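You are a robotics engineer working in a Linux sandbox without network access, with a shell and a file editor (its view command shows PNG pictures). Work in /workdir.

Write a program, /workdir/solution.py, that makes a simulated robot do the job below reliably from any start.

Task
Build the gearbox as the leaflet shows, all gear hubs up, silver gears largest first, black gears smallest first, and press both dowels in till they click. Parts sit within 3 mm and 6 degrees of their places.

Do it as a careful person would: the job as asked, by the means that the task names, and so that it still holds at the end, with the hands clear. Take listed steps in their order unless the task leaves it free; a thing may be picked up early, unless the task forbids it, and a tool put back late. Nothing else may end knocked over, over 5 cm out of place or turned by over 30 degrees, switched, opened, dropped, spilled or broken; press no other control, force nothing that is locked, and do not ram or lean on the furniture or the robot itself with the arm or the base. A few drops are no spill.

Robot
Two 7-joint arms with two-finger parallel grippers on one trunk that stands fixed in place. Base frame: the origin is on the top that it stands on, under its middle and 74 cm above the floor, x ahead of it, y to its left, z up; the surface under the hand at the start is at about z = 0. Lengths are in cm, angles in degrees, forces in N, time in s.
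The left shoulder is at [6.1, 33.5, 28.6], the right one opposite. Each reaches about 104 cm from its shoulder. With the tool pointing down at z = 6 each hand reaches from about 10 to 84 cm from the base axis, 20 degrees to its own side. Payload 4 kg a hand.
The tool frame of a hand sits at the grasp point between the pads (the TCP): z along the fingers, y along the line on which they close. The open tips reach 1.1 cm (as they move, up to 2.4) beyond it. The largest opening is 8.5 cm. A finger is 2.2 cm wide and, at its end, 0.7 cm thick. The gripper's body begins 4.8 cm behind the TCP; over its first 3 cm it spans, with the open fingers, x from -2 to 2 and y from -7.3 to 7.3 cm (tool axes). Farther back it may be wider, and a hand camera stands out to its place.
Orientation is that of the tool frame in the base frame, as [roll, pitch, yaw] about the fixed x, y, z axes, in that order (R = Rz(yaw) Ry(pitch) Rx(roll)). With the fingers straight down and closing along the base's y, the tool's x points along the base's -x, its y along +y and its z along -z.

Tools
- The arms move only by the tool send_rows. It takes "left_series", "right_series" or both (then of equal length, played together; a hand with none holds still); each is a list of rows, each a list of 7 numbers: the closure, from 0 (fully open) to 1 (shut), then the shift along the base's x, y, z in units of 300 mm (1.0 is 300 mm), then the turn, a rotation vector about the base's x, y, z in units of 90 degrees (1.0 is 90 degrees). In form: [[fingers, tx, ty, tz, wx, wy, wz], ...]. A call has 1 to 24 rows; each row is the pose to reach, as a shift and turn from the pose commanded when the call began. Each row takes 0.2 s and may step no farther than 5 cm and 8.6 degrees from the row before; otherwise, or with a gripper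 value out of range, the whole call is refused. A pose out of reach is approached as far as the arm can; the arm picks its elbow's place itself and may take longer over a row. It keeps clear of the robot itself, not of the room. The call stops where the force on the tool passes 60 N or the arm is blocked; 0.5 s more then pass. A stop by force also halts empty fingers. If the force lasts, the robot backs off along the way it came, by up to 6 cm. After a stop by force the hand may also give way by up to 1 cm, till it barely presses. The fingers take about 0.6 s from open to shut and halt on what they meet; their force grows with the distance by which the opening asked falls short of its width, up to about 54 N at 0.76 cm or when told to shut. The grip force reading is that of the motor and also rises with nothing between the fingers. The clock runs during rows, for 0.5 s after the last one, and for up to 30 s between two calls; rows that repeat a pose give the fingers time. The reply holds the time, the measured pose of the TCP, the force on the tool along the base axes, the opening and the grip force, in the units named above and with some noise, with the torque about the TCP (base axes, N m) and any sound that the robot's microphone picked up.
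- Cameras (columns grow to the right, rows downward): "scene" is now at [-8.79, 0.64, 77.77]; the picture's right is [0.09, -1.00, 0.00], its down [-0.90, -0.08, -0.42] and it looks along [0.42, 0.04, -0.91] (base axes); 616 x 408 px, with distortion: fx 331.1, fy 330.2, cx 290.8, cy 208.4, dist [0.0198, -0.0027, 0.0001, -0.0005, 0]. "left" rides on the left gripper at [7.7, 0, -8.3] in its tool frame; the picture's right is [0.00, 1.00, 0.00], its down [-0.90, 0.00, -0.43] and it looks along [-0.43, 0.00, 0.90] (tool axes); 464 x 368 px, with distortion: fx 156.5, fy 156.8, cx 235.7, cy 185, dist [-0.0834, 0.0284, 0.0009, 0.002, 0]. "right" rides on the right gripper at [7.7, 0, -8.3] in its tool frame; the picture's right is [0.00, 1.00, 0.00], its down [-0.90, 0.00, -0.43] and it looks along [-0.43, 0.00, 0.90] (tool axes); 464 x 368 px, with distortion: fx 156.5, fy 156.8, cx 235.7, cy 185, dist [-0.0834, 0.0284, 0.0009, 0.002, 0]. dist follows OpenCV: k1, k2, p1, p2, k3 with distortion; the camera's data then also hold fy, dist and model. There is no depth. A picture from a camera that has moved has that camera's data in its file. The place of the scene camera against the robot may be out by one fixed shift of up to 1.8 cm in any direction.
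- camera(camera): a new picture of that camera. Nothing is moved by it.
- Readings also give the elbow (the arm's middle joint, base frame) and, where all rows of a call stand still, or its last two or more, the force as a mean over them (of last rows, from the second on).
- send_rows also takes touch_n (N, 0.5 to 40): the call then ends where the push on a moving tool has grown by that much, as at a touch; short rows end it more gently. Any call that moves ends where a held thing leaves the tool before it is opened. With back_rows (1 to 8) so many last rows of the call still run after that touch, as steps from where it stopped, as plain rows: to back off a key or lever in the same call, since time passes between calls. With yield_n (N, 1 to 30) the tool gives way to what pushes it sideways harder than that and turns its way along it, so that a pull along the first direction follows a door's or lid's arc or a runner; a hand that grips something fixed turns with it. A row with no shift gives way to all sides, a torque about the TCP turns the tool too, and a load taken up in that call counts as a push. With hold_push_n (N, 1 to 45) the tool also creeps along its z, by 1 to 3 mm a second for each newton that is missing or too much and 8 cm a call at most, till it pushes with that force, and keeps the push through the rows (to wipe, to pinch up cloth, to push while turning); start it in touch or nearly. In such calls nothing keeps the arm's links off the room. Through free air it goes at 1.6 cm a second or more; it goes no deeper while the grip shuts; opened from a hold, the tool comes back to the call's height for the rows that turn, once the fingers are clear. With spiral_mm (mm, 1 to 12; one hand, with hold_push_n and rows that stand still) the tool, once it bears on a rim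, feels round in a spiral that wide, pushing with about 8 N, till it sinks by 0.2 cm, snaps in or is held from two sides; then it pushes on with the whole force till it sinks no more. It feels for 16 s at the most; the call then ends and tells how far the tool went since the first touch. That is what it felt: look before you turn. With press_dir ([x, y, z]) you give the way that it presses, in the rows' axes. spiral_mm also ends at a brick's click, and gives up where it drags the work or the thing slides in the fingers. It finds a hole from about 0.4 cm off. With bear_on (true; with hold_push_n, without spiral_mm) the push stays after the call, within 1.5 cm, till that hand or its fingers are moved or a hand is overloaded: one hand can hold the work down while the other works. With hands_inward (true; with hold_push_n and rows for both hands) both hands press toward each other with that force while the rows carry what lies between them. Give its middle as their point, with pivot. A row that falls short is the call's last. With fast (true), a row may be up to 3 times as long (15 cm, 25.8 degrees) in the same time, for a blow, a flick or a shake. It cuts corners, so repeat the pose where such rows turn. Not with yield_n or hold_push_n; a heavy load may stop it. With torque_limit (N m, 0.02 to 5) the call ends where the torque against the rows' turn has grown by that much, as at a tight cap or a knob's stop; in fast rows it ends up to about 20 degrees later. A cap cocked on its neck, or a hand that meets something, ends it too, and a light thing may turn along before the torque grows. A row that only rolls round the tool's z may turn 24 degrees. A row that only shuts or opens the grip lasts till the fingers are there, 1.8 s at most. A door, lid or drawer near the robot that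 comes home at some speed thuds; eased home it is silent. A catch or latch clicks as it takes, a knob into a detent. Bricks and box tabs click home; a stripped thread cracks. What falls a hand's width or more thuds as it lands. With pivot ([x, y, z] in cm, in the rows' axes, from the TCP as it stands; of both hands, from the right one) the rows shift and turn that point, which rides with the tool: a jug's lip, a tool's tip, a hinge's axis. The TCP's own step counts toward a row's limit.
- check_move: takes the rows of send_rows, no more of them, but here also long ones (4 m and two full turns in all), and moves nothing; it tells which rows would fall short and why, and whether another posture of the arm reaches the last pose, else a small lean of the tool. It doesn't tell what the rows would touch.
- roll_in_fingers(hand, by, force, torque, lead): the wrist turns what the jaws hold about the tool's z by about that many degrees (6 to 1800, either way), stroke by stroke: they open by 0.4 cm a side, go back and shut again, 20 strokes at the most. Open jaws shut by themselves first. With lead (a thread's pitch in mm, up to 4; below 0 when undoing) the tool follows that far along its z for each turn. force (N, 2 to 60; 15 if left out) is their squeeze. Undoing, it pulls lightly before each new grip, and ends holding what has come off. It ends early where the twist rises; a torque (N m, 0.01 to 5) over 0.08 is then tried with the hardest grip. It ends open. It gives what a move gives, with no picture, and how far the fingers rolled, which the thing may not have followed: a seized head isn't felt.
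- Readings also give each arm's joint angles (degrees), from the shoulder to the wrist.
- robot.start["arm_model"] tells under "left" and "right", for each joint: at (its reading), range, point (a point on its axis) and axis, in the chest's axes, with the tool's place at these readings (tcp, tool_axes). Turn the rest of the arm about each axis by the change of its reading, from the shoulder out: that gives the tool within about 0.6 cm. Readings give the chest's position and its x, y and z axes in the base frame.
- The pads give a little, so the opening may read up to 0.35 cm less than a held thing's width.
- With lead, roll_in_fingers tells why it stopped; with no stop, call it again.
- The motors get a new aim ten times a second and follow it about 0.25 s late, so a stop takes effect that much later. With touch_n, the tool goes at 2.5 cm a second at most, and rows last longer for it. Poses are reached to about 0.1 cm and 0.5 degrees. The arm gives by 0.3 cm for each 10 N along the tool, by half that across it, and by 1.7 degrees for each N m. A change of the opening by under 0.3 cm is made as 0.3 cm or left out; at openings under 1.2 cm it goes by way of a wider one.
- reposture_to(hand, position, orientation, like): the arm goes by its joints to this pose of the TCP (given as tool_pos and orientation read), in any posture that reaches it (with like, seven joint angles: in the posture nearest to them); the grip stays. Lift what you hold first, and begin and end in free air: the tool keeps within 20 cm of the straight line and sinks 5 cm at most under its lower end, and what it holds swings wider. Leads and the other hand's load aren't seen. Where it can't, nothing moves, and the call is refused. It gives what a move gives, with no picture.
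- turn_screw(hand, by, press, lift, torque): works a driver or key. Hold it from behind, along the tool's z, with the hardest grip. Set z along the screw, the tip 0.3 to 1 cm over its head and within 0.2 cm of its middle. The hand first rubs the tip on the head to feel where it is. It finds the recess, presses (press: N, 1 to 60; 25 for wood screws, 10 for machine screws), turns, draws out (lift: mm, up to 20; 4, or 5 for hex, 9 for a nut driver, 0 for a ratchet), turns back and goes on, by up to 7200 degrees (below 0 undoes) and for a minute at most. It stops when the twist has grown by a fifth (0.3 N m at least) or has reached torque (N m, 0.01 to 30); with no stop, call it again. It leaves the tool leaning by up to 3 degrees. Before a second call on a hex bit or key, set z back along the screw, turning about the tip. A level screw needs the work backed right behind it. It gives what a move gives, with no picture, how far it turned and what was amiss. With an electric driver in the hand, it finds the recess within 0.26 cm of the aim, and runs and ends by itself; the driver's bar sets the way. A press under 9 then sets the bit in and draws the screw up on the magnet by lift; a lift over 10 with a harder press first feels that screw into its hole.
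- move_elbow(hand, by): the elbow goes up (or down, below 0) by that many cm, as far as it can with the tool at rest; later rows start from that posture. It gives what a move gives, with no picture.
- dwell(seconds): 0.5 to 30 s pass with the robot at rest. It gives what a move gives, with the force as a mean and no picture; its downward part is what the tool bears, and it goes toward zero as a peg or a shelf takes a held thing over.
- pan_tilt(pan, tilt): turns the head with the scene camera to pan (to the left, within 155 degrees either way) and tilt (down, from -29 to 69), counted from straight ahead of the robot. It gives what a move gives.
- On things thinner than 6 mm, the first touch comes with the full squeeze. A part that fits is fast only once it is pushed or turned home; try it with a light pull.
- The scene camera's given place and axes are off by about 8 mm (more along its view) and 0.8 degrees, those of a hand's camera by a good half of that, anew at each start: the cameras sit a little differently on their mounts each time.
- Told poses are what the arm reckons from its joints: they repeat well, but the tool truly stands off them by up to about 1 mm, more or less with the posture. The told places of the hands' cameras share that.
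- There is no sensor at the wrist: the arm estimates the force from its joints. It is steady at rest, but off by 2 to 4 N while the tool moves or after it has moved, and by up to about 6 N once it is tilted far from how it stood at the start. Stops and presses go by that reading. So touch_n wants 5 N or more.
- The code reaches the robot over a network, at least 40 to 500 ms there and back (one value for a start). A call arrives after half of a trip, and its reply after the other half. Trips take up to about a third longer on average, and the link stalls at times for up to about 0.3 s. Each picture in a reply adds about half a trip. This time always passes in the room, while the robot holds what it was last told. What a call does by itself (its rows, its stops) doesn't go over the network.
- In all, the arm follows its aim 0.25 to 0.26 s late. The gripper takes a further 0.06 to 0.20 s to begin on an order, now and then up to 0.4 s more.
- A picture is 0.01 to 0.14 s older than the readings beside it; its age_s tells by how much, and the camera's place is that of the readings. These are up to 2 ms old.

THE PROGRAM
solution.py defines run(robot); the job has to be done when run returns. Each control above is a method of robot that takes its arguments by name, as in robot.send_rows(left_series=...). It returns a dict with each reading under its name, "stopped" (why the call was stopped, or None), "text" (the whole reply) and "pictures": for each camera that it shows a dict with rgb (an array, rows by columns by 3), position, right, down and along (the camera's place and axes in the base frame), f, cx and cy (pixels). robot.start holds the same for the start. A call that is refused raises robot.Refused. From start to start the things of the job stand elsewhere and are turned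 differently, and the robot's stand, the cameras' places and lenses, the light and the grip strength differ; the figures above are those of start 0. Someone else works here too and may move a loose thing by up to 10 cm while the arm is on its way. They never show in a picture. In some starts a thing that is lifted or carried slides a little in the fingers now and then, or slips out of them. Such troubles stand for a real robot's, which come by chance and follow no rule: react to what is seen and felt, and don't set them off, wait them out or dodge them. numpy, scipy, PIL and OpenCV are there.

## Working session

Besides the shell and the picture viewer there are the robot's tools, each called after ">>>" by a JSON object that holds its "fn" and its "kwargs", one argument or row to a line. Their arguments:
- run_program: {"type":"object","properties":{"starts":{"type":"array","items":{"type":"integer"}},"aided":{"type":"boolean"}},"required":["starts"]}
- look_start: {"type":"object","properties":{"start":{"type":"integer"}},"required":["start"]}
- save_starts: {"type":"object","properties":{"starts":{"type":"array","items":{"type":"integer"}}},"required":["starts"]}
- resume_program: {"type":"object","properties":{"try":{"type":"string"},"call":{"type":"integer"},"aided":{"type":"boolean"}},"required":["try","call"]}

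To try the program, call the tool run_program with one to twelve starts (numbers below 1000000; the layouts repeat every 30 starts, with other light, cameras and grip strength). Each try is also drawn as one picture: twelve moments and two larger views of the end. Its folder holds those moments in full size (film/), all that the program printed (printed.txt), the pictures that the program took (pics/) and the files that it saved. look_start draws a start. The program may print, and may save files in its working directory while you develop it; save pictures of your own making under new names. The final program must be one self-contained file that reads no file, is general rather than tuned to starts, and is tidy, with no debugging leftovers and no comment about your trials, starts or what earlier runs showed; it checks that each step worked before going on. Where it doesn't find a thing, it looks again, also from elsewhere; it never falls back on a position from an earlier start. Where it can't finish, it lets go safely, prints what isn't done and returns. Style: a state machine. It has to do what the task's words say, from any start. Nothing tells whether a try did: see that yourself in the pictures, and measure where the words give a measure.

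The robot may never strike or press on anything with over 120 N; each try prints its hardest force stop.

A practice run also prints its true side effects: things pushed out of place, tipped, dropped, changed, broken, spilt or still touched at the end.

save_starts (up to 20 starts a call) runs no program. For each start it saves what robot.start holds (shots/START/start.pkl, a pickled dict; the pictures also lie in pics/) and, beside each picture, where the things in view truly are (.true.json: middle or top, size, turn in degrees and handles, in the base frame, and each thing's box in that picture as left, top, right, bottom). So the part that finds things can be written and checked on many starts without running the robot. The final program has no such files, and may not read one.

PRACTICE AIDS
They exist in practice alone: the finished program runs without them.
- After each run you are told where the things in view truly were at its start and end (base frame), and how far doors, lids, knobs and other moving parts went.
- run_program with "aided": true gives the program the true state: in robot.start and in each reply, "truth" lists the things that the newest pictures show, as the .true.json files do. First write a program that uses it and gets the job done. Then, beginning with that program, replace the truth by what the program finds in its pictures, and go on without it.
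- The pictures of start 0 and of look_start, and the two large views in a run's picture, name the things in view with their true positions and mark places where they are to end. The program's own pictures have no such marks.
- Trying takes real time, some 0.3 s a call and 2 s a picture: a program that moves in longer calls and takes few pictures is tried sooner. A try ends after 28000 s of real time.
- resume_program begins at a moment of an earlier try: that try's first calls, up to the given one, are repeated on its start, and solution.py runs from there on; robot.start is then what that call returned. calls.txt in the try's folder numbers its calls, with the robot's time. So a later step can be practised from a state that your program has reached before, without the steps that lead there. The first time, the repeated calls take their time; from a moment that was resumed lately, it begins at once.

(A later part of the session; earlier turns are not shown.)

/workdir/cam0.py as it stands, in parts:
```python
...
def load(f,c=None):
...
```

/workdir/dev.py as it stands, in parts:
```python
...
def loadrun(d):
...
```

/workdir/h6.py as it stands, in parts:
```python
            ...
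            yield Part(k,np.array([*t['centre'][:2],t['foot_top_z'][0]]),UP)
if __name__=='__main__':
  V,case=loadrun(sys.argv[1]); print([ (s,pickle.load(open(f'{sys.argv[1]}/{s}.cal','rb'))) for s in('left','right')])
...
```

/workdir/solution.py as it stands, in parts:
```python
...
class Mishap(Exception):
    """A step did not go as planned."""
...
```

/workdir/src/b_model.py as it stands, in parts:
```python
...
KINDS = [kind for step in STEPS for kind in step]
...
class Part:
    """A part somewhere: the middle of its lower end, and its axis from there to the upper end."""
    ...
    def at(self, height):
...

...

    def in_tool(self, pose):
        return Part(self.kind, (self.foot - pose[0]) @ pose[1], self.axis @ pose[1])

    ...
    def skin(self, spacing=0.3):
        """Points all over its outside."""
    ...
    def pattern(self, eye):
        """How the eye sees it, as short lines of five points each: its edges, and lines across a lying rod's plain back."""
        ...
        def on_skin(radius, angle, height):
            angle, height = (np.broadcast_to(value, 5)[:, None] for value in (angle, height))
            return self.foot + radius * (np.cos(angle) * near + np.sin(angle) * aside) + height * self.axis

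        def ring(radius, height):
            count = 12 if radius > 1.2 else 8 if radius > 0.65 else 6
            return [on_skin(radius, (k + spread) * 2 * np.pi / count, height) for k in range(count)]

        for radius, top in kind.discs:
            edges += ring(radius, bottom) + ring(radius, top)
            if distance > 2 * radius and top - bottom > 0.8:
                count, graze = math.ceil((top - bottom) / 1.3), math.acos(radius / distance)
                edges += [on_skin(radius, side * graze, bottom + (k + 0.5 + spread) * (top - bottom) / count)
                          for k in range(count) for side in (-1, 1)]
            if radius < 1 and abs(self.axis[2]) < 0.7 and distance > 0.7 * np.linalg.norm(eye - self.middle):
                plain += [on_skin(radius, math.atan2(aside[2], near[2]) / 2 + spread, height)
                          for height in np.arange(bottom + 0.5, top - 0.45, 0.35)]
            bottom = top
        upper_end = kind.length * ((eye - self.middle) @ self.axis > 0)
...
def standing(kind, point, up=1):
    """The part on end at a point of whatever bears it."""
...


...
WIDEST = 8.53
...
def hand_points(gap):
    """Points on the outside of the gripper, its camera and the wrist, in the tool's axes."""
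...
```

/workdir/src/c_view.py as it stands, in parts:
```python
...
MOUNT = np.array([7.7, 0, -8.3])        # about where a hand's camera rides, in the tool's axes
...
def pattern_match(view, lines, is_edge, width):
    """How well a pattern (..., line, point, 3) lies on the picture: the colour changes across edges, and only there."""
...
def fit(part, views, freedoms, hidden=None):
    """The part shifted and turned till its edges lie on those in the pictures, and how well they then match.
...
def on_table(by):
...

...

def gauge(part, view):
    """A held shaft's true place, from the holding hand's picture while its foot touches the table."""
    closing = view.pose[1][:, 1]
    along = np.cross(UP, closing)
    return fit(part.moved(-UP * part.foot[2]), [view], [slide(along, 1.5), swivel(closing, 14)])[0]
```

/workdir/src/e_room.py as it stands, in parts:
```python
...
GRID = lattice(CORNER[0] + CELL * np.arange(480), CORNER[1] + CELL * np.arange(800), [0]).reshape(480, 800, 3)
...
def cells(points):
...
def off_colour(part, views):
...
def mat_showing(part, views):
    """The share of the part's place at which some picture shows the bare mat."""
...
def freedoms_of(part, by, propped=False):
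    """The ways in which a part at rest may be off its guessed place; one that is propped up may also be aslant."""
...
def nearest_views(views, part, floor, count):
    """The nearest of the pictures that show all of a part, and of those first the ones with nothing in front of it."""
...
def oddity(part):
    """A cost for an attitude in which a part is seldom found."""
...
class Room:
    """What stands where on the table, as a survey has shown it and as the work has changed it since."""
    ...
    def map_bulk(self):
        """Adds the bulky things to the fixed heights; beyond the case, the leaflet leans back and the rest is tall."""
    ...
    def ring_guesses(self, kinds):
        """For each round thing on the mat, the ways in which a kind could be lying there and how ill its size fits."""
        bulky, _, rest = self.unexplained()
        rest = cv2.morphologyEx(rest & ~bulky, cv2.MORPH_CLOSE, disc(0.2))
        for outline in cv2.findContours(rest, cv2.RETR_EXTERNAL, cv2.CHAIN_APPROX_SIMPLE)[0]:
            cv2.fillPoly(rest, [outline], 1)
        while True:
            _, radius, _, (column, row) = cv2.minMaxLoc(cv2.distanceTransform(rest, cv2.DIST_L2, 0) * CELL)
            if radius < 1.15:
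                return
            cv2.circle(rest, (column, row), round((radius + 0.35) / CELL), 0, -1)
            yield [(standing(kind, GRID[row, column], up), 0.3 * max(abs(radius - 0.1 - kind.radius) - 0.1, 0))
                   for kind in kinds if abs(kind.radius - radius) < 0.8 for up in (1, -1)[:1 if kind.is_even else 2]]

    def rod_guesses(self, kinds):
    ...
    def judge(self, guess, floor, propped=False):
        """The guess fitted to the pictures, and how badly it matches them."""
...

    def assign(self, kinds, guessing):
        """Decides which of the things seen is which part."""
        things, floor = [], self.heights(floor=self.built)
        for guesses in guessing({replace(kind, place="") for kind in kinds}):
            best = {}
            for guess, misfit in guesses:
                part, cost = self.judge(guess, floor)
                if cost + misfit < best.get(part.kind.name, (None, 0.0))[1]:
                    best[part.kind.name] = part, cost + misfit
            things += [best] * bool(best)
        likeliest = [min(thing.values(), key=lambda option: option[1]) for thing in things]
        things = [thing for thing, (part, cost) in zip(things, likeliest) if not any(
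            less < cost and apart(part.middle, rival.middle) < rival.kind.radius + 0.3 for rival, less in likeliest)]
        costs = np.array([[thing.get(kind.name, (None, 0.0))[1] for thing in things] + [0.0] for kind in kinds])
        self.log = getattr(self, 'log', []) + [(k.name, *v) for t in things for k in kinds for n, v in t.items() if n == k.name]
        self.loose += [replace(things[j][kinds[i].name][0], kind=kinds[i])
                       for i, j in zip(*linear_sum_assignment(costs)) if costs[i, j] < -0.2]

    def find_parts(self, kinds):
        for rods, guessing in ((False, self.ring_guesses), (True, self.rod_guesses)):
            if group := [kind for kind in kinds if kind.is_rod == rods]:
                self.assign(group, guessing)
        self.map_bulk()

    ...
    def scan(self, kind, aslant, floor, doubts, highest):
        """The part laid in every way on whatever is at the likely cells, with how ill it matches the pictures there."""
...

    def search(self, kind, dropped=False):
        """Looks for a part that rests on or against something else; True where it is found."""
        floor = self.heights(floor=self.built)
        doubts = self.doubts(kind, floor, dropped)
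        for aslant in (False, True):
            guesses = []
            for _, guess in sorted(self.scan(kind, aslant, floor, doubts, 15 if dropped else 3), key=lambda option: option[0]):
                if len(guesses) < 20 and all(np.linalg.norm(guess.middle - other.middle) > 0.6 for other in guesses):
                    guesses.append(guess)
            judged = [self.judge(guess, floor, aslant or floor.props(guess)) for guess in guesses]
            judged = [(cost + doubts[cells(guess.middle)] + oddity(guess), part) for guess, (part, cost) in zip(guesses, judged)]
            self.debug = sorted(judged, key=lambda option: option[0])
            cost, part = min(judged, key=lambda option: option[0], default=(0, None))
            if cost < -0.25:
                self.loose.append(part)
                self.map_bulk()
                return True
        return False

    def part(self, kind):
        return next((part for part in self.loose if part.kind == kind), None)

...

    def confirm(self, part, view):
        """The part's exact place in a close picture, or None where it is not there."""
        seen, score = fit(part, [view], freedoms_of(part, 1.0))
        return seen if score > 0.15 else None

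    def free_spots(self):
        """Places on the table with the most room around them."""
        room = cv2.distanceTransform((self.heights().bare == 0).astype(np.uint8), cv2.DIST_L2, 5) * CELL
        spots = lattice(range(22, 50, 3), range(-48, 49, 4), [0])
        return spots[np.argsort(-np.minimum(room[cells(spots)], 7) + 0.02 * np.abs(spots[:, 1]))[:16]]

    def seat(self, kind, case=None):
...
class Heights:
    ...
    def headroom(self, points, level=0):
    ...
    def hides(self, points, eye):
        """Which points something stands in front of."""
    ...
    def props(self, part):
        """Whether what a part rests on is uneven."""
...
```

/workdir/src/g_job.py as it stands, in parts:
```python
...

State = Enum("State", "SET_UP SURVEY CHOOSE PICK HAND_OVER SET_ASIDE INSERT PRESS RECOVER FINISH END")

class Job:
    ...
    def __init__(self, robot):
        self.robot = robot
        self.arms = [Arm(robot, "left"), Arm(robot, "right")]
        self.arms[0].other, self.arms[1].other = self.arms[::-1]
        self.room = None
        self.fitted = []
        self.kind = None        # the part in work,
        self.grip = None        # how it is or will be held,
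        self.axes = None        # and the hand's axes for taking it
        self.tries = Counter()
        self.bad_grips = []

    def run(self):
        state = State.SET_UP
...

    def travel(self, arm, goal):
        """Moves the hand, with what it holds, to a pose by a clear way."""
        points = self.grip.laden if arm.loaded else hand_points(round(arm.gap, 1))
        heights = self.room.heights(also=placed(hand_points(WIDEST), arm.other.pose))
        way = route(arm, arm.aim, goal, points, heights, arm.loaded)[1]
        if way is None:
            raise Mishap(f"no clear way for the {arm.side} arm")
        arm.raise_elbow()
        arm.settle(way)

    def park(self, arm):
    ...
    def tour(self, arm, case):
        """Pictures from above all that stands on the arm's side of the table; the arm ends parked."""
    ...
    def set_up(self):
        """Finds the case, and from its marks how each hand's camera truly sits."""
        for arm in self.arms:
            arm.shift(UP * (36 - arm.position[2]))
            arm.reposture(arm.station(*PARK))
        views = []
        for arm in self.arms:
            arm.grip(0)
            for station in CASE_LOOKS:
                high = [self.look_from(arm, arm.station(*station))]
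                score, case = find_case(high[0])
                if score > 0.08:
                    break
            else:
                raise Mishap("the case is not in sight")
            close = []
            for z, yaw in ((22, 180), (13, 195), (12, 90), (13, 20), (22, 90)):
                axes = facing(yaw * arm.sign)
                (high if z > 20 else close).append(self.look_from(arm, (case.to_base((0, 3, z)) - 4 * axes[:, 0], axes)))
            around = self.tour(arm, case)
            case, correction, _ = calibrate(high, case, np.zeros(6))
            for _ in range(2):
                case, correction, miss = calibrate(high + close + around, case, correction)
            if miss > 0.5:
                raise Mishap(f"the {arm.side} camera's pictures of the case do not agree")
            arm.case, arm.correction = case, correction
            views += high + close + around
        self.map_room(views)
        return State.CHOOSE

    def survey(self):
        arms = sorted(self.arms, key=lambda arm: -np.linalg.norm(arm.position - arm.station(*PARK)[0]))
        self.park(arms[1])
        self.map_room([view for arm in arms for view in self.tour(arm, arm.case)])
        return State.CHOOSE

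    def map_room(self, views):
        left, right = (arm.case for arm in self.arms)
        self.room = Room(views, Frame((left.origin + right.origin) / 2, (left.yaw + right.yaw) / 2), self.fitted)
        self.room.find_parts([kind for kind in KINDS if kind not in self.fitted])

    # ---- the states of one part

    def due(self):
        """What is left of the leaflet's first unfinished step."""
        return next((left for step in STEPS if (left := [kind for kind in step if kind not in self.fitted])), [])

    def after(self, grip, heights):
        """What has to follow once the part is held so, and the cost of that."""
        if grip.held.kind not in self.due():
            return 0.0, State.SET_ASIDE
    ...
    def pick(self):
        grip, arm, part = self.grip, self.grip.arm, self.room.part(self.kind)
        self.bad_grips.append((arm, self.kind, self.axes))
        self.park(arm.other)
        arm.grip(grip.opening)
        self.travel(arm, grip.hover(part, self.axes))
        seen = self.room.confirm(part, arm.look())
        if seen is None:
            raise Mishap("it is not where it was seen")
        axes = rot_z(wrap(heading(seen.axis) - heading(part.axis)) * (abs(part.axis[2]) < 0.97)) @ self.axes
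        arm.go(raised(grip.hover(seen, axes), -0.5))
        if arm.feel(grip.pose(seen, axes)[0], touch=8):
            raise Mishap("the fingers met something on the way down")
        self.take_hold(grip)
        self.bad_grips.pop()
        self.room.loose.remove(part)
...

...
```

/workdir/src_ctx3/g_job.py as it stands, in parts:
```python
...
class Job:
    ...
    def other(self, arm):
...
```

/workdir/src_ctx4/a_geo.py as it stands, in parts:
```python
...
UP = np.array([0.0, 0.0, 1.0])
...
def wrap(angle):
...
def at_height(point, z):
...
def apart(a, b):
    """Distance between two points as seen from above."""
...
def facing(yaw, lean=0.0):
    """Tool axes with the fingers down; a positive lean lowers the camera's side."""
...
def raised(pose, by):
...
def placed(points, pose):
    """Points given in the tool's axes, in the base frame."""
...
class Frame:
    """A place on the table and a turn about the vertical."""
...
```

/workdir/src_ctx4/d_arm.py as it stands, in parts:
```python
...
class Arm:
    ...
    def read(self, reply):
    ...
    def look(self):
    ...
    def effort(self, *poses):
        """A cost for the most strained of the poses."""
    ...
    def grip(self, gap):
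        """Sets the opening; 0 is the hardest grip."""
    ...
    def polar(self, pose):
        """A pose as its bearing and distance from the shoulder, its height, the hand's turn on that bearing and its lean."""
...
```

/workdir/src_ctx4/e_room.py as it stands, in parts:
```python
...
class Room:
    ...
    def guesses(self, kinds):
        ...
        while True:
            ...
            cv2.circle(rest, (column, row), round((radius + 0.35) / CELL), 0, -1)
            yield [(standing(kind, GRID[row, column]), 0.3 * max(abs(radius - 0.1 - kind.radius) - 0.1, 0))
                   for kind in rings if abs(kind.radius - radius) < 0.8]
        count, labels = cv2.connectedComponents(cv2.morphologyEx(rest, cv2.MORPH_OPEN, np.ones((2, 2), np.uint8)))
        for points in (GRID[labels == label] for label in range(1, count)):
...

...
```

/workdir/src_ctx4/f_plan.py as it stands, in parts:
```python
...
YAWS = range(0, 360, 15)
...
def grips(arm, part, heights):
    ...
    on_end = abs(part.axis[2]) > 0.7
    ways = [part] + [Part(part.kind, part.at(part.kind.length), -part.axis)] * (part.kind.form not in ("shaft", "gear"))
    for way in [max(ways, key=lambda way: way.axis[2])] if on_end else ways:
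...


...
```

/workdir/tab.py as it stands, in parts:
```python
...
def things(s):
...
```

```bash
cd /workdir; python - <<'E'
s=open('src/e_room.py').read()
a=s.index('    def search(self'); b=s.index('    def part(self, kind):')
s=s[:a]+'''    def suspects(self, kind, dropped):
        """Where a part may be that rests on or against something else, the likeliest first."""
        floor = self.heights(floor=self.built)
        doubts = self.doubts(kind, floor, dropped)
        for aslant in (False, True):
            guesses, judged = [], []
            for _, guess in sorted(self.scan(kind, aslant, floor, doubts, 15 if dropped else 3), key=lambda option: option[0]):
                if len(guesses) < 20 and all(np.linalg.norm(guess.middle - other.middle) > 0.6 for other in guesses):
                    guesses.append(guess)
                    part, cost = self.judge(guess, floor, aslant or floor.props(guess))
                    judged.append((cost + doubts[cells(guess.middle)] + oddity(guess), part))
            judged.sort(key=lambda option: option[0])
            self.debug = judged
            distinct = [part for i, (cost, part) in enumerate(judged)
                        if cost < -0.15 and all(apart(part.middle, better.middle) > 1.5 for _, better in judged[:i])]
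            yield from distinct[:3]

    def verify(self, guess, views):
        """Takes a suspected part into the room if close pictures bear it out."""
        self.views = self.views + views
        floor = self.heights(floor=self.built)
        guesses = [guess] + [replace(standing(guess.kind, guess.middle - UP * guess.kind.length / 2, up)) for up in (1, -1)] * 0
        part, cost = min((self.judge(guess, floor, propped) for propped in (False, True)), key=lambda option: option[1])
        print('verify', guess.kind.name, guess.middle, part.middle, part.axis, cost)
        if cost < -0.25:
            self.loose.append(part)
            self.map_bulk()
        return cost < -0.25

'''+s[b:]
s=s.replace('''        guesses = [guess] + [replace(standing(guess.kind, guess.middle - UP * guess.kind.length / 2, up)) for up in (1, -1)] * 0
''','')
a=s.index('    def confirm(self'); b=s.index('    def free_spots(')
s=s[:a]+'''    def confirm(self, part, view):
        """The part's exact place in a close picture, or None where it is not there."""
        floor = self.heights(without=[part.kind], floor=self.built)
        if floor.hides(part.middle, view.position):
            return part
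        near, far = (fit(part, [view], freedoms_of(part, by), floor.hides) for by in (0.35, 1.0))
        seen, score = far if far[1] > near[1] + 0.04 else near
        print('confirm', part.kind.name, seen.middle - part.middle, '%.2f %.2f %.2f' % (score, off_colour(seen, [view]), mat_showing(seen, [view])))
        return seen if score - 0.1 * off_colour(seen, [view]) - 0.1 * mat_showing(seen, [view]) > 0.15 else None

'''+s[b:]
open('src/e_room.py','w').write(s)
s=open('src/g_job.py').read()
s=s.replace("SET_UP SURVEY CHOOSE","SET_UP SURVEY SEARCH CHOOSE")
s=s.replace('''        self.map_room(views)
        return State.CHOOSE
''','''        self.map_room(views)
        return State.SEARCH
''').replace('''self.tour(arm, arm.case)])
        return State.CHOOSE
''','''self.tour(arm, arm.case)])
        return State.SEARCH
''')
s=s.replace('''    # ---- the states of one part
''','''    def search(self):
        """Goes to look closely wherever a part that the survey has missed may be."""
        for kind in KINDS:
            if kind not in self.fitted and not self.room.part(kind):
                for guess in self.room.suspects(kind, dropped=self.tries[kind] > 0):
                    if self.room.verify(guess, self.look_around(guess)):
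                        break
        return State.CHOOSE

    def look_around(self, part):
        """Close pictures of a part from up to three sides."""
        heights = self.room.heights(also=part.skin())
        options = {arm: [] for arm in self.arms}
        for arm in self.arms:
            for yaw in YAWS:
                pose = part.middle + UP * (3 + part.kind.radius + part.kind.length / 2), facing(yaw)
                pose = raised(pose, max(0.0, 1 - heights.headroom(placed(hand_points(0), pose), level=2)))
                eye = placed(MOUNT, pose)
                cost = arm.effort(pose) + 0.2 * pose[0][2] + 5 * self.room.heights().hides(part.middle, eye)
                options[arm] += [(cost + 0.05 * max(-arm.sign * pose[0][1], 0), yaw, pose)] * bool(cost < math.inf)
        arm = min(self.arms, key=lambda arm: sum(sorted([cost for cost, *_ in options[arm]] + [20] * 12)[:12]))
        chosen = {}
        for _, yaw, pose in sorted(options[arm], key=lambda option: option[0]):
            if len(chosen) < 3 and all(abs(wrap(yaw - other)) > 70 for other in chosen):
                chosen[yaw] = pose
        self.park(arm.other)
        arm.grip(0)
        views = []
        for pose in sorted(chosen.values(), key=lambda pose: arm.polar(pose)[3]):
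            self.travel(arm, pose, heights)
            views.append(arm.look())
        return views

    # ---- the states of one part
''')
s=s.replace('''    def travel(self, arm, goal):
        """Moves the hand, with what it holds, to a pose by a clear way."""
        points = self.grip.laden if arm.loaded else hand_points(round(arm.gap, 1))
        heights = self.room.heights(also=placed(hand_points(WIDEST), arm.other.pose))
''','''    def travel(self, arm, goal, avoiding=np.zeros((0, 3))):
        """Moves the hand, with what it holds, to a pose by a clear way."""
        points = self.grip.laden if arm.loaded else hand_points(round(arm.gap, 1))
        heights = self.room.heights(also=np.r_[avoiding, placed(hand_points(WIDEST), arm.other.pose)])
''').replace("self.travel(arm, pose, heights)","self.travel(arm, pose, avoiding=part.skin())")
s=s.replace('''        heights = self.room.heights(also=part.skin())
        options =''','''        heights, others = self.room.heights(also=part.skin()), self.room.heights()
        options =''').replace("5 * self.room.heights().hides(part.middle, eye)","5 * others.hides(part.middle, eye)")
open('src/g_job.py','w').write(s)
E
./build.sh; cat > t5.py <<'E'
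from dev import *
def setup(d):
    V,case=loadrun(d); V=[v for v in V if 'set_up' in v.tag]
    a,b=(pickle.load(open(f'{d}/{s}.cal','rb')) for s in('left','right'))
    return V,Frame((a[0]+b[0])/2,(a[1]+b[1])/2),things(int(d.split('start')[1])%30)
def report(room,T):
    out=[]; left=list(room.loose)
    for t in T:
        if not any(k.name==t['name'] for k in KINDS): continue
        p=min((p for p in left if p.kind.name==t['name']),key=lambda p:np.linalg.norm(p.middle-t['centre']),default=None)
        if p and np.linalg.norm(p.middle-t['centre'])<.6:
            left.remove(p)
            if p.kind.form=='gear' and p.axis[2]<0: out.append('FLIPPED '+t['name'])
        else: out.append('MISS %s %s'%(t['name'],t['centre']))
    return out+['FALSE %s %s'%(p.kind.name,p.middle) for p in left]
if __name__=='__main__':
  for d in sys.argv[1:]:
    V,case,T=setup(d); t0=time.time(); room=Room(V,case,[]); room.find_parts(KINDS); t1=time.time()
    print(d[-7:],'%.0fs'%(t1-t0),report(room,T),flush=True)
E
python t5.py runs/021_start* > a.txt & python t5.py runs/02[57]_start* > b.txt; wait; cat a.txt b.txt
```

```text
1718 solution.py
start60 30s ['FLIPPED large silver gear', 'FLIPPED kick pinion']
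start61 20s []
start62 23s ['FLIPPED largest silver gear', 'FLIPPED medium silver gear', 'FALSE sealed bearing [ 11.01 -43.45   0.5 ]']
start63 22s ['FLIPPED large silver gear', 'FLIPPED medium silver gear', 'FLIPPED medium black gear', 'FLIPPED kick pinion']
start64 20s ['FLIPPED largest silver gear', 'FLIPPED medium silver gear', 'FLIPPED small silver gear', 'FLIPPED kick pinion']
start65 20s ['FLIPPED largest silver gear', 'FLIPPED medium silver gear', 'FLIPPED small silver gear', 'FLIPPED kick pinion']
start66 23s ['FLIPPED small silver gear', 'MISS hollow dowel [28.9, -11.9, 1.7]']
start67 20s ['MISS short kick spindle [28.5, -21.0, 4.6]', 'FLIPPED largest silver gear', 'FLIPPED medium silver gear', 'FLIPPED small silver gear', 'FLIPPED kick pinion']
start68 24s ['FLIPPED largest silver gear', 'FLIPPED medium silver gear']
start69 21s ['FLIPPED largest silver gear', 'FLIPPED large silver gear']
start70 25s ['FLIPPED kick pinion']
start71 20s ['FLIPPED largest silver gear', 'FLIPPED large silver gear', 'FLIPPED medium silver gear', 'FLIPPED small silver gear', 'FLIPPED kick pinion']
start75 21s ['MISS hollow dowel [24.0, -28.0, 1.6]']
start78 20s ['FLIPPED large black gear']
start83 20s ['FLIPPED largest silver gear', 'FLIPPED large silver gear', 'FLIPPED medium silver gear', 'FLIPPED small silver gear', 'MISS hollow dowel [29.8, -6.2, 1.4]']
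start85 19s ['MISS hollow dowel [12.6, -20.5, 1.6]']
start86 18s ['MISS short kick spindle [37.8, -9.8, 4.6]', 'FLIPPED large silver gear', 'FLIPPED medium silver gear', 'FLIPPED small silver gear']
start88 20s ['FLIPPED large silver gear', 'FLIPPED small silver gear', 'MISS hollow dowel [33.0, -22.2, 1.4]']
start89 17s ['FLIPPED largest silver gear', 'FLIPPED medium silver gear', 'FLIPPED small silver gear', 'FLIPPED kick pinion', 'MISS hollow dowel [34.8, -11.9, 1.4]', 'FALSE hollow dowel [49.6 31.6  0.6]']
tart113 23s ['FLIPPED largest silver gear', 'FLIPPED large silver gear', 'FLIPPED medium silver gear', 'FLIPPED small silver gear', 'FLIPPED large black gear', 'MISS hollow dowel [29.8, -6.2, 1.4]']
tart115 23s ['FLIPPED largest silver gear', 'FLIPPED large silver gear', 'FLIPPED small silver gear', 'FLIPPED medium black gear', 'FLIPPED large black gear', 'MISS hollow dowel [12.6, -20.5, 1.6]']
tart118 21s ['FLIPPED large silver gear', 'FLIPPED small silver gear', 'FLIPPED kick pinion', 'MISS hollow dowel [33.0, -22.2, 1.4]']
tart119 21s ['FLIPPED medium silver gear', 'FLIPPED small silver gear', 'FLIPPED medium black gear', 'FLIPPED kick pinion', 'MISS hollow dowel [34.8, -11.9, 1.4]']
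start96 21s ['FLIPPED largest silver gear', 'FLIPPED large silver gear', 'FLIPPED medium silver gear', 'FLIPPED small silver gear', 'MISS hollow dowel [28.9, -11.9, 1.7]']
```

```bash
cd /workdir; cat > m8.py <<'E'
from t5 import *
R={}
for d in sorted(glob.glob('runs/027_start*'))+['runs/026_start61','runs/026_start63']:
    V,case,T=setup(d)
    class F: hides=staticmethod(lambda p,e: np.zeros(len(p),bool))
    for k in KINDS:
        if k.form!='gear': continue
        t=[t for t in T if t['name']==k.name][0]; p=standing(k,at_height(t['centre'],0)); W=nearest_views(V,p,F,4)
        disc_=replace(k,discs=k.discs[:1],bore=0)
        sc=[fit(standing(disc_,at_height(p.foot,z)),W,on_table(.3))[1] for z in(-.3,0,.3,.6,.9)]
        p=fit(p,W,on_table(.3))[0]
        def ringscore(r,z):
            a=(np.arange(8)[:,None]+np.linspace(-.4,.4,5))*np.pi/4; L=p.foot+np.stack([r*np.cos(a),r*np.sin(a),a*0+z],-1)
            return np.mean([pattern_match(v,L,np.ones(8,bool),1) for v in W])
        R.setdefault(k.colour,[]).append(sc+[ringscore(.73,1.6),ringscore(.73,1.0),ringscore(1.125,1.6),ringscore(1.125,1.0),ringscore(1.5,1.6)])
for c,a in R.items(): a=np.array(a); print(c,len(a),'disc z',a[:,:5].mean(0),'0 minus .6: min %.2f'%(a[:,1]-a[:,3]).min(),'bore1.6 bore1.0 hub1.6 hub1.0 none',a[:,5:].mean(0),a[:,5:].min(0))
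E
python m8.py
```

```text
brass 7 disc z [0.55 0.57 0.56 0.52 0.48] 0 minus .6: min 0.02 bore1.6 bore1.0 hub1.6 hub1.0 none [0.67 0.45 0.37 0.42 0.42] [0.62 0.4  0.3  0.35 0.36]
silver 28 disc z [0.48 0.5  0.48 0.45 0.42] 0 minus .6: min -0.00 bore1.6 bore1.0 hub1.6 hub1.0 none [0.67 0.43 0.31 0.37 0.25] [0.53 0.3  0.23 0.24 0.12]
black 21 disc z [0.33 0.34 0.32 0.29 0.26] 0 minus .6: min 0.01 bore1.6 bore1.0 hub1.6 hub1.0 none [0.5  0.32 0.23 0.27 0.2 ] [0.35 0.19 0.16 0.18 0.13]
```

```bash
cd /workdir; python - <<'E'
s=open('src/b_model.py').read()
s=s.replace('''        for radius, top in kind.discs:
            edges += ring(radius, bottom) + ring(radius, top)
''','''        for radius, top in kind.discs if kind.is_rod else kind.discs[:1]:
            edges += ring(radius, bottom) + ring(radius, top)
''')
open('src/b_model.py','w').write(s)
E
cat > m8.py <<'E'
from t5 import *
R={}
for d in sorted(glob.glob('runs/027_start*'))+['runs/026_start61','runs/026_start63']+sorted(glob.glob('runs/021_start6[02468]')):
    V,case,T=setup(d)
    class F: hides=staticmethod(lambda p,e: np.zeros(len(p),bool))
    for k in KINDS:
        if k.form!='gear': continue
        t=[t for t in T if t['name']==k.name][0]; p=standing(k,at_height(t['centre'],0)); W=nearest_views(V,p,F,5)
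        R.setdefault(k.colour,[]).append([fit(p,W[:n],on_table(.5))[1]-fit(standing(k,p.foot,-1),W[:n],on_table(.5))[1] for n in(3,5)])
for c,a in R.items(): a=np.array(a); print(c,len(a),a.mean(0),np.sort(a,0)[:4].T)
E
python m8.py
```

```text
brass 12 [0.05 0.05] [[0.04 0.04 0.05 0.05]
 [0.03 0.04 0.04 0.04]]
silver 48 [0.04 0.05] [[0.   0.   0.01 0.01]
 [0.01 0.01 0.02 0.02]]
black 36 [0.05 0.06] [[0.01 0.01 0.01 0.02]
 [0.02 0.02 0.03 0.03]]
```

```bash
cd /workdir; python - <<'E'
s=open('src/e_room.py').read()
s=s.replace('''            yield [(standing(kind, GRID[row, column], up), 0.3 * max(abs(radius - 0.1 - kind.radius) - 0.1, 0))
                   for kind in kinds if abs(kind.radius - radius) < 0.8 for up in (1, -1)[:1 if kind.is_even else 2]]
''','''            yield [(standing(kind, GRID[row, column]), 0.3 * max(abs(radius - 0.1 - kind.radius) - 0.1, 0))
                   for kind in kinds if abs(kind.radius - radius) < 0.8]
''')
open('src/e_room.py','w').write(s)
s=open('src/b_model.py').read()
s=s.replace('''    def in_tool(self, pose):''','''    def flipped(self):
        return Part(self.kind, self.at(self.kind.length), -self.axis)

    def in_tool(self, pose):''')
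open('src/b_model.py','w').write(s)
s=open('src/f_plan.py').read()
s=s.replace('''[Part(part.kind, part.at(part.kind.length), -part.axis)] * (part.kind.form not in ("shaft", "gear"))''','''[part.flipped()] * part.kind.is_even''')
open('src/f_plan.py','w').write(s)
E
cat > m9.py <<'E'
from dev import *
for d in sys.argv[1:]:
    V,case=loadrun(d); out=[]
    for v in V:
        if v.tag!='pick': continue
        ex=pickle.load(open(v.file,'rb'))['ex']; k=next(k for k in KINDS if (k.name,k.place)==ex['kind']); l=next(l for l in ex['loose'] if l[:2]==ex['kind']); p=Part(k,l[2],l[3])
        q,s=fit(p,[v],freedoms_of(p,1.0)); o='%s %.2f c%.1f m%.1f'%(k.name.replace(' gear',''),s,off_colour(q,[v]),mat_showing(q,[v]))
        if k.form=='gear': o+=' flip %+.2f'%(fit(p.flipped(),[v],freedoms_of(p,1.0))[1]-s)
        out.append(o)
    print(d,'; '.join(out))
E
python m9.py runs/026_start6* runs/023_start60; python t5.py runs/025_start89 runs/021_start68
```

```text
runs/026_start61 short kick spindle 0.45 c0.0 m0.0; silver layshaft 0.45 c0.0 m0.0; black mainshaft 0.39 c0.0 m0.0; kick pinion 0.47 c0.0 m0.0 flip -0.03; largest silver 0.40 c0.0 m0.0 flip -0.03; kick ratchet 0.28 c0.0 m0.0; small black 0.27 c0.0 m0.0 flip -0.02; large silver 0.66 c0.0 m0.0 flip -0.06; medium black 0.35 c0.0 m0.0 flip -0.02; medium silver 0.51 c0.0 m0.0 flip -0.05; large black 0.41 c0.0 m0.0 flip -0.04; small silver 0.62 c0.0 m0.0 flip -0.05; sealed bearing 0.61 c0.0 m0.0; sealed bearing 0.64 c0.0 m0.0; hollow dowel 0.32 c0.0 m0.0; hollow dowel 0.55 c1.7 m0.0; hollow dowel 0.37 c0.0 m0.0; hollow dowel 0.55 c1.7 m0.0
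runs/026_start63 short kick spindle 0.46 c0.2 m0.0; silver layshaft 0.54 c0.0 m0.0; black mainshaft 0.38 c0.4 m0.0; kick pinion 0.48 c0.1 m0.0 flip -0.03; largest silver 0.63 c0.0 m0.0 flip -0.07; kick ratchet 0.30 c0.0 m0.0; small black 0.44 c0.0 m0.0 flip -0.05; large silver 0.51 c0.0 m0.0 flip -0.06; medium black 0.38 c0.0 m0.0 flip -0.06; medium silver 0.56 c0.0 m0.0 flip -0.03; medium silver 0.66 c0.0 m0.0 flip -0.05; large black 0.28 c0.0 m0.0 flip -0.03; small silver 0.62 c0.0 m0.0 flip -0.01; sealed bearing 0.70 c0.0 m0.0; sealed bearing 0.59 c0.0 m0.0; hollow dowel 0.38 c0.0 m0.0; hollow dowel 0.57 c1.3 m0.0; hollow dowel 0.41 c0.0 m0.0; hollow dowel 0.39 c1.4 m0.2
runs/023_start60 short kick spindle 0.48 c0.0 m0.0; silver layshaft 0.39 c0.1 m0.0; black mainshaft 0.41 c0.0 m0.0; kick pinion 0.43 c0.7 m0.0 flip -0.08; largest silver 0.51 c0.0 m0.0 flip -0.08; kick ratchet 0.32 c0.0 m0.0; small black 0.28 c0.0 m0.0 flip -0.03; large silver 0.53 c0.0 m0.0 flip -0.04; medium black 0.34 c0.0 m0.0 flip -0.03; medium silver 0.52 c0.0 m0.0 flip -0.08; large black 0.43 c0.0 m0.0 flip -0.08; small silver 0.20 c1.1 m0.0 flip +0.01; small silver 0.27 c0.4 m0.0 flip -0.01; small silver 0.44 c0.0 m0.0 flip -0.05; small silver 0.53 c0.0 m0.0 flip -0.03; small silver 0.42 c0.0 m0.0 flip -0.04; sealed bearing 0.52 c0.0 m0.0; sealed bearing 0.71 c0.0 m0.0; hollow dowel 0.39 c0.0 m0.0; hollow dowel 0.34 c0.0 m0.0; hollow dowel 0.42 c0.0 m0.0; hollow dowel 0.41 c0.0 m0.0; hollow dowel 0.40 c0.0 m0.0
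start89 11s ['MISS hollow dowel [34.8, -11.9, 1.4]', 'FALSE hollow dowel [49.6 31.6  0.6]']
start68 14s []
```

```bash
cd /workdir; python - <<'E'
s=open('src/c_view.py').read()
s=s.replace('''def gauge(part, view):''','''def right_way_up(part, view):
    """A gear as it is or turned over, whichever has its bore where a slanting picture shows it."""
    def bore_match(way):
        teeth = fit(replace(way, kind=replace(way.kind, bore=0)), [view], on_table(0.6))[0]
        lines, is_edge = replace(teeth, kind=way.kind).pattern(view.position)
        return pattern_match(view, lines[-8:], is_edge[-8:], 1.0)

    print('hub', bore_match(part), bore_match(part.flipped()))
    return part.flipped() if bore_match(part.flipped()) > bore_match(part) + 0.04 else part


def gauge(part, view):''')
open('src/c_view.py','w').write(s)
E
cat > m9.py <<'E'
from dev import *
import io,contextlib
for d in sys.argv[1:]:
    V,case=loadrun(d); out=[]
    for v in V:
        if v.tag!='pick': continue
        ex=pickle.load(open(v.file,'rb'))['ex']; k=next(k for k in KINDS if (k.name,k.place)==ex['kind']); l=next(l for l in ex['loose'] if l[:2]==ex['kind']); p=Part(k,l[2],l[3])
        if k.form=='gear':
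            q,s=fit(p,[v],freedoms_of(p,1.0)); b=io.StringIO()
            with contextlib.redirect_stdout(b): right_way_up(q,v)
            out.append('%.2f/%.2f'%tuple(map(float,b.getvalue().split()[1:])))
    print(d,' '.join(out))
E
python m9.py runs/026_start6* runs/023_start6*; cat > m10.py <<'E'
from t5 import *
for d in sys.argv[1:]:
    V,case,T=setup(d); room=Room(V,case,[]); room.find_parts(KINDS); tr={};fa=[]
    for n,p,c in room.log:
        if any(t['name']==n and np.linalg.norm(p.middle-t['centre'])<.6 for t in T): tr[p.kind.form]=max(tr.get(p.kind.form,-9),c)
        elif c<-.12 and not any(apart(p.middle,t['centre'])<1 for t in T): fa.append((n,round(c,2),p.middle))
    print(d[-7:],{k:round(v,2) for k,v in tr.items()},list({str(f):f for f in fa}),report(room,T),flush=True)
E
python m10.py runs/021_start6[0-9] runs/021_start7* > a.txt & python m10.py runs/02[57]_start* > b.txt; wait; cat a.txt b.txt | cut -c1-250
```

```text
runs/026_start61 0.57/0.33 0.57/0.22 0.19/0.16 0.76/0.71 0.40/0.30 0.62/0.40 0.42/0.31 0.72/0.49
runs/026_start63 0.60/0.33 0.75/0.55 0.57/0.37 0.58/0.39 0.42/0.27 0.70/0.66 0.76/0.68 0.25/0.16 0.75/0.72
runs/023_start60 0.48/0.21 0.62/0.40 0.19/0.19 0.62/0.44 0.42/0.30 0.71/0.40 0.45/0.30 0.07/0.09 0.28/0.14 0.62/0.35 0.67/0.41 0.58/0.32
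runs/023_start61 0.57/0.32 0.58/0.24 0.26/0.24 0.73/0.69 0.35/0.25 0.64/0.36 0.40/0.33 0.13/0.08 0.13/0.05 0.10/0.11 0.53/0.21
start60 {'gear': -0.42, 'bearing': -0.61, 'ring': -0.35, 'dowel': np.float64(-0.36), 'shaft': -0.34} [] []
start61 {'gear': -0.28, 'bearing': -0.5, 'ring': -0.36, 'dowel': np.float64(-0.31), 'shaft': -0.36} [] []
start62 {'gear': -0.37, 'bearing': -0.62, 'ring': -0.4, 'shaft': -0.38, 'dowel': np.float64(-0.34)} ["('sealed bearing', -0.53, array([ 11.01, -43.45,   0.5 ]))"] ['FALSE sealed bearing [ 11.01 -43.45   0.5 ]']
start63 {'gear': -0.32, 'bearing': -0.57, 'ring': -0.39, 'shaft': -0.38, 'dowel': np.float64(-0.38)} ["('hollow dowel', np.float64(-0.14), array([-0.73,  4.61,  0.6 ]))"] []
start64 {'gear': -0.36, 'bearing': -0.5, 'ring': -0.26, 'dowel': np.float64(-0.3), 'shaft': -0.38} [] []
start65 {'gear': -0.38, 'bearing': -0.53, 'ring': -0.31, 'dowel': np.float64(-0.32), 'shaft': -0.35} [] []
start66 {'gear': -0.39, 'bearing': -0.57, 'ring': -0.35, 'shaft': -0.37, 'dowel': np.float64(-0.32)} [] ['MISS hollow dowel [28.9, -11.9, 1.7]']
start67 {'gear': -0.35, 'bearing': -0.54, 'ring': -0.36, 'dowel': np.float64(-0.31), 'shaft': -0.38} [] ['MISS short kick spindle [28.5, -21.0, 4.6]']
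start68 {'gear': -0.32, 'bearing': -0.56, 'ring': -0.29, 'shaft': -0.35, 'dowel': np.float64(-0.32)} [] []
start69 {'gear': -0.31, 'bearing': -0.51, 'ring': -0.3, 'dowel': np.float64(-0.33), 'shaft': -0.34} [] []
start70 {'gear': -0.39, 'bearing': -0.51, 'ring': -0.46, 'shaft': -0.34, 'dowel': np.float64(-0.32)} [] []
start71 {'gear': -0.38, 'bearing': -0.47, 'ring': -0.36, 'dowel': np.float64(-0.33), 'shaft': -0.34} [] []
start75 {'gear': -0.44, 'bearing': -0.56, 'ring': -0.42, 'dowel': np.float64(-0.38), 'shaft': -0.37} [] ['MISS hollow dowel [24.0, -28.0, 1.6]']
start78 {'gear': -0.36, 'bearing': -0.54, 'ring': -0.36, 'dowel': np.float64(-0.3), 'shaft': -0.31} [] []
start83 {'gear': -0.38, 'bearing': -0.54, 'ring': -0.31, 'dowel': np.float64(-0.3), 'shaft': -0.37} [] ['MISS hollow dowel [29.8, -6.2, 1.4]']
start85 {'gear': -0.42, 'bearing': -0.48, 'ring': -0.29, 'shaft': -0.35, 'dowel': np.float64(-0.34)} [] ['MISS hollow dowel [12.6, -20.5, 1.6]']
start86 {'gear': -0.37, 'bearing': -0.55, 'ring': -0.27, 'dowel': np.float64(-0.33), 'shaft': -0.37} [] ['MISS short kick spindle [37.8, -9.8, 4.6]']
start88 {'gear': -0.41, 'bearing': -0.58, 'ring': -0.41, 'shaft': -0.39, 'dowel': np.float64(-0.34)} [] ['MISS hollow dowel [33.0, -22.2, 1.4]']
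start89 {'gear': -0.39, 'bearing': -0.53, 'ring': -0.32, 'shaft': -0.33, 'dowel': np.float64(-0.34)} ["('medium silver gear', -0.19, array([20.89, 10.98,  0.8 ]))", "('hollow dowel', np.float64(-0.34), array([49.6, 31.6,  0.6]))"] ['MISS hollow dowel
tart113 {'gear': -0.33, 'bearing': -0.56, 'ring': -0.32, 'dowel': np.float64(-0.3), 'shaft': -0.33} [] ['MISS hollow dowel [29.8, -6.2, 1.4]']
tart115 {'gear': -0.38, 'bearing': -0.47, 'ring': -0.33, 'shaft': -0.33, 'dowel': np.float64(-0.35)} [] ['MISS hollow dowel [12.6, -20.5, 1.6]']
tart118 {'gear': -0.36, 'bearing': -0.51, 'ring': -0.39, 'shaft': -0.35, 'dowel': np.float64(-0.37)} [] ['MISS hollow dowel [33.0, -22.2, 1.4]']
tart119 {'gear': -0.35, 'bearing': -0.58, 'ring': -0.33, 'shaft': -0.32, 'dowel': np.float64(-0.33)} [] ['MISS hollow dowel [34.8, -11.9, 1.4]']
start96 {'gear': -0.32, 'bearing': -0.55, 'ring': -0.36, 'shaft': -0.34, 'dowel': np.float64(-0.33)} [] ['MISS hollow dowel [28.9, -11.9, 1.7]']
```

```bash
cd /workdir; python - <<'E'
s=open('src/c_view.py').read()
a=s.index('def right_way_up('); b=s.index('def gauge(')
s=s[:a]+'''def right_way_up(part, views, margin=0.0):
    """A gear as it is or turned over, whichever has its bore where slanting pictures show it."""
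    def bore_match(way):
        matches = []
        for view in views:
            teeth = fit(replace(way, kind=replace(way.kind, bore=0)), [view], on_table(0.6))[0]
            lines, is_edge = replace(teeth, kind=way.kind).pattern(view.position)
            matches.append(pattern_match(view, lines[-8:], is_edge[-8:], 1.0))
        return np.mean(matches)

    if part.kind.form == "gear" and views and bore_match(part.flipped()) > bore_match(part) + margin:
        return part.flipped()
    return part


'''+s[b:]
open('src/c_view.py','w').write(s)
s=open('src/e_room.py').read()
s=s.replace("def assign(self, kinds, guessing):","def assign(self, kinds, guessing, distrusted):")
s=s.replace('''                part, cost = self.judge(guess, floor)
''','''                part, cost = self.judge(guess, floor)
                cost += any(other.kind.name == part.kind.name and apart(other.middle, part.middle) < 1 for other in distrusted)
''')
s=s.replace("def find_parts(self, kinds):","def find_parts(self, kinds, distrusted=()):").replace("self.assign(group, guessing)","self.assign(group, guessing, distrusted)")
s=s.replace('''        self.log = getattr(self, 'log', []) + [(k.name, *v) for t in things for k in kinds for n, v in t.items() if n == k.name]
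''','').replace("            self.debug = judged\n","")
s=s.replace('''            self.loose.append(part)
            self.map_bulk()
        return cost < -0.25''','''            self.loose.append(right_way_up(part, views))
            self.map_bulk()
        return cost < -0.25''')
s=s.replace('''        return seen if score - 0.1 * off_colour(seen, [view]) - 0.1 * mat_showing(seen, [view]) > 0.15 else None
''','''        if score - 0.1 * off_colour(seen, [view]) - 0.1 * mat_showing(seen, [view]) > 0.15:
            return right_way_up(seen, [view], margin=0.05)
''')
open('src/e_room.py','w').write(s)
s=open('src/g_job.py').read()
s=s.replace('''        self.bad_grips = []
''','''        self.bad_grips = []
        self.distrusted = []    # parts that were not where a survey had them
''')
s=s.replace("if kind not in self.fitted])\n\n    def search","if kind not in self.fitted], self.distrusted)\n\n    def search")
s=s.replace('''        """Goes to look closely wherever a part that the survey has missed may be."""
        for kind in KINDS:
            if kind not in self.fitted and not self.room.part(kind):
                for guess in self.room.suspects(kind, dropped=self.tries[kind] > 0):
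                    if self.room.verify(guess, self.look_around(guess)):
                        break
        return State.CHOOSE
''','''        """Goes to look closely at a part that has given trouble, and wherever one that the survey has missed may be."""
        if part := self.room.part(self.kind):
            self.room.loose.remove(part)
            self.room.verify(part, self.look_around(part))
        for kind in KINDS:
            if kind not in self.fitted and not self.room.part(kind):
                for guess in self.room.suspects(kind, dropped=self.tries[kind] > 0):
                    if self.room.verify(guess, self.look_around(guess)):
                        break
        return State.CHOOSE
''')
s=s.replace('''        if seen is None:
            raise Mishap("it is not where it was seen")
''','''        if seen is None:
            self.distrusted.append(part)
            raise Mishap("it is not where it was seen")
        if seen.axis @ part.axis < 0:
            self.room.loose[self.room.loose.index(part)] = seen
            self.tries[self.kind] += 1
            return State.CHOOSE
''')
open('src/g_job.py','w').write(s)
E
./build.sh; grep -n "distrusted" solution.py | wc -l
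```

```text
1745 solution.py
7
```

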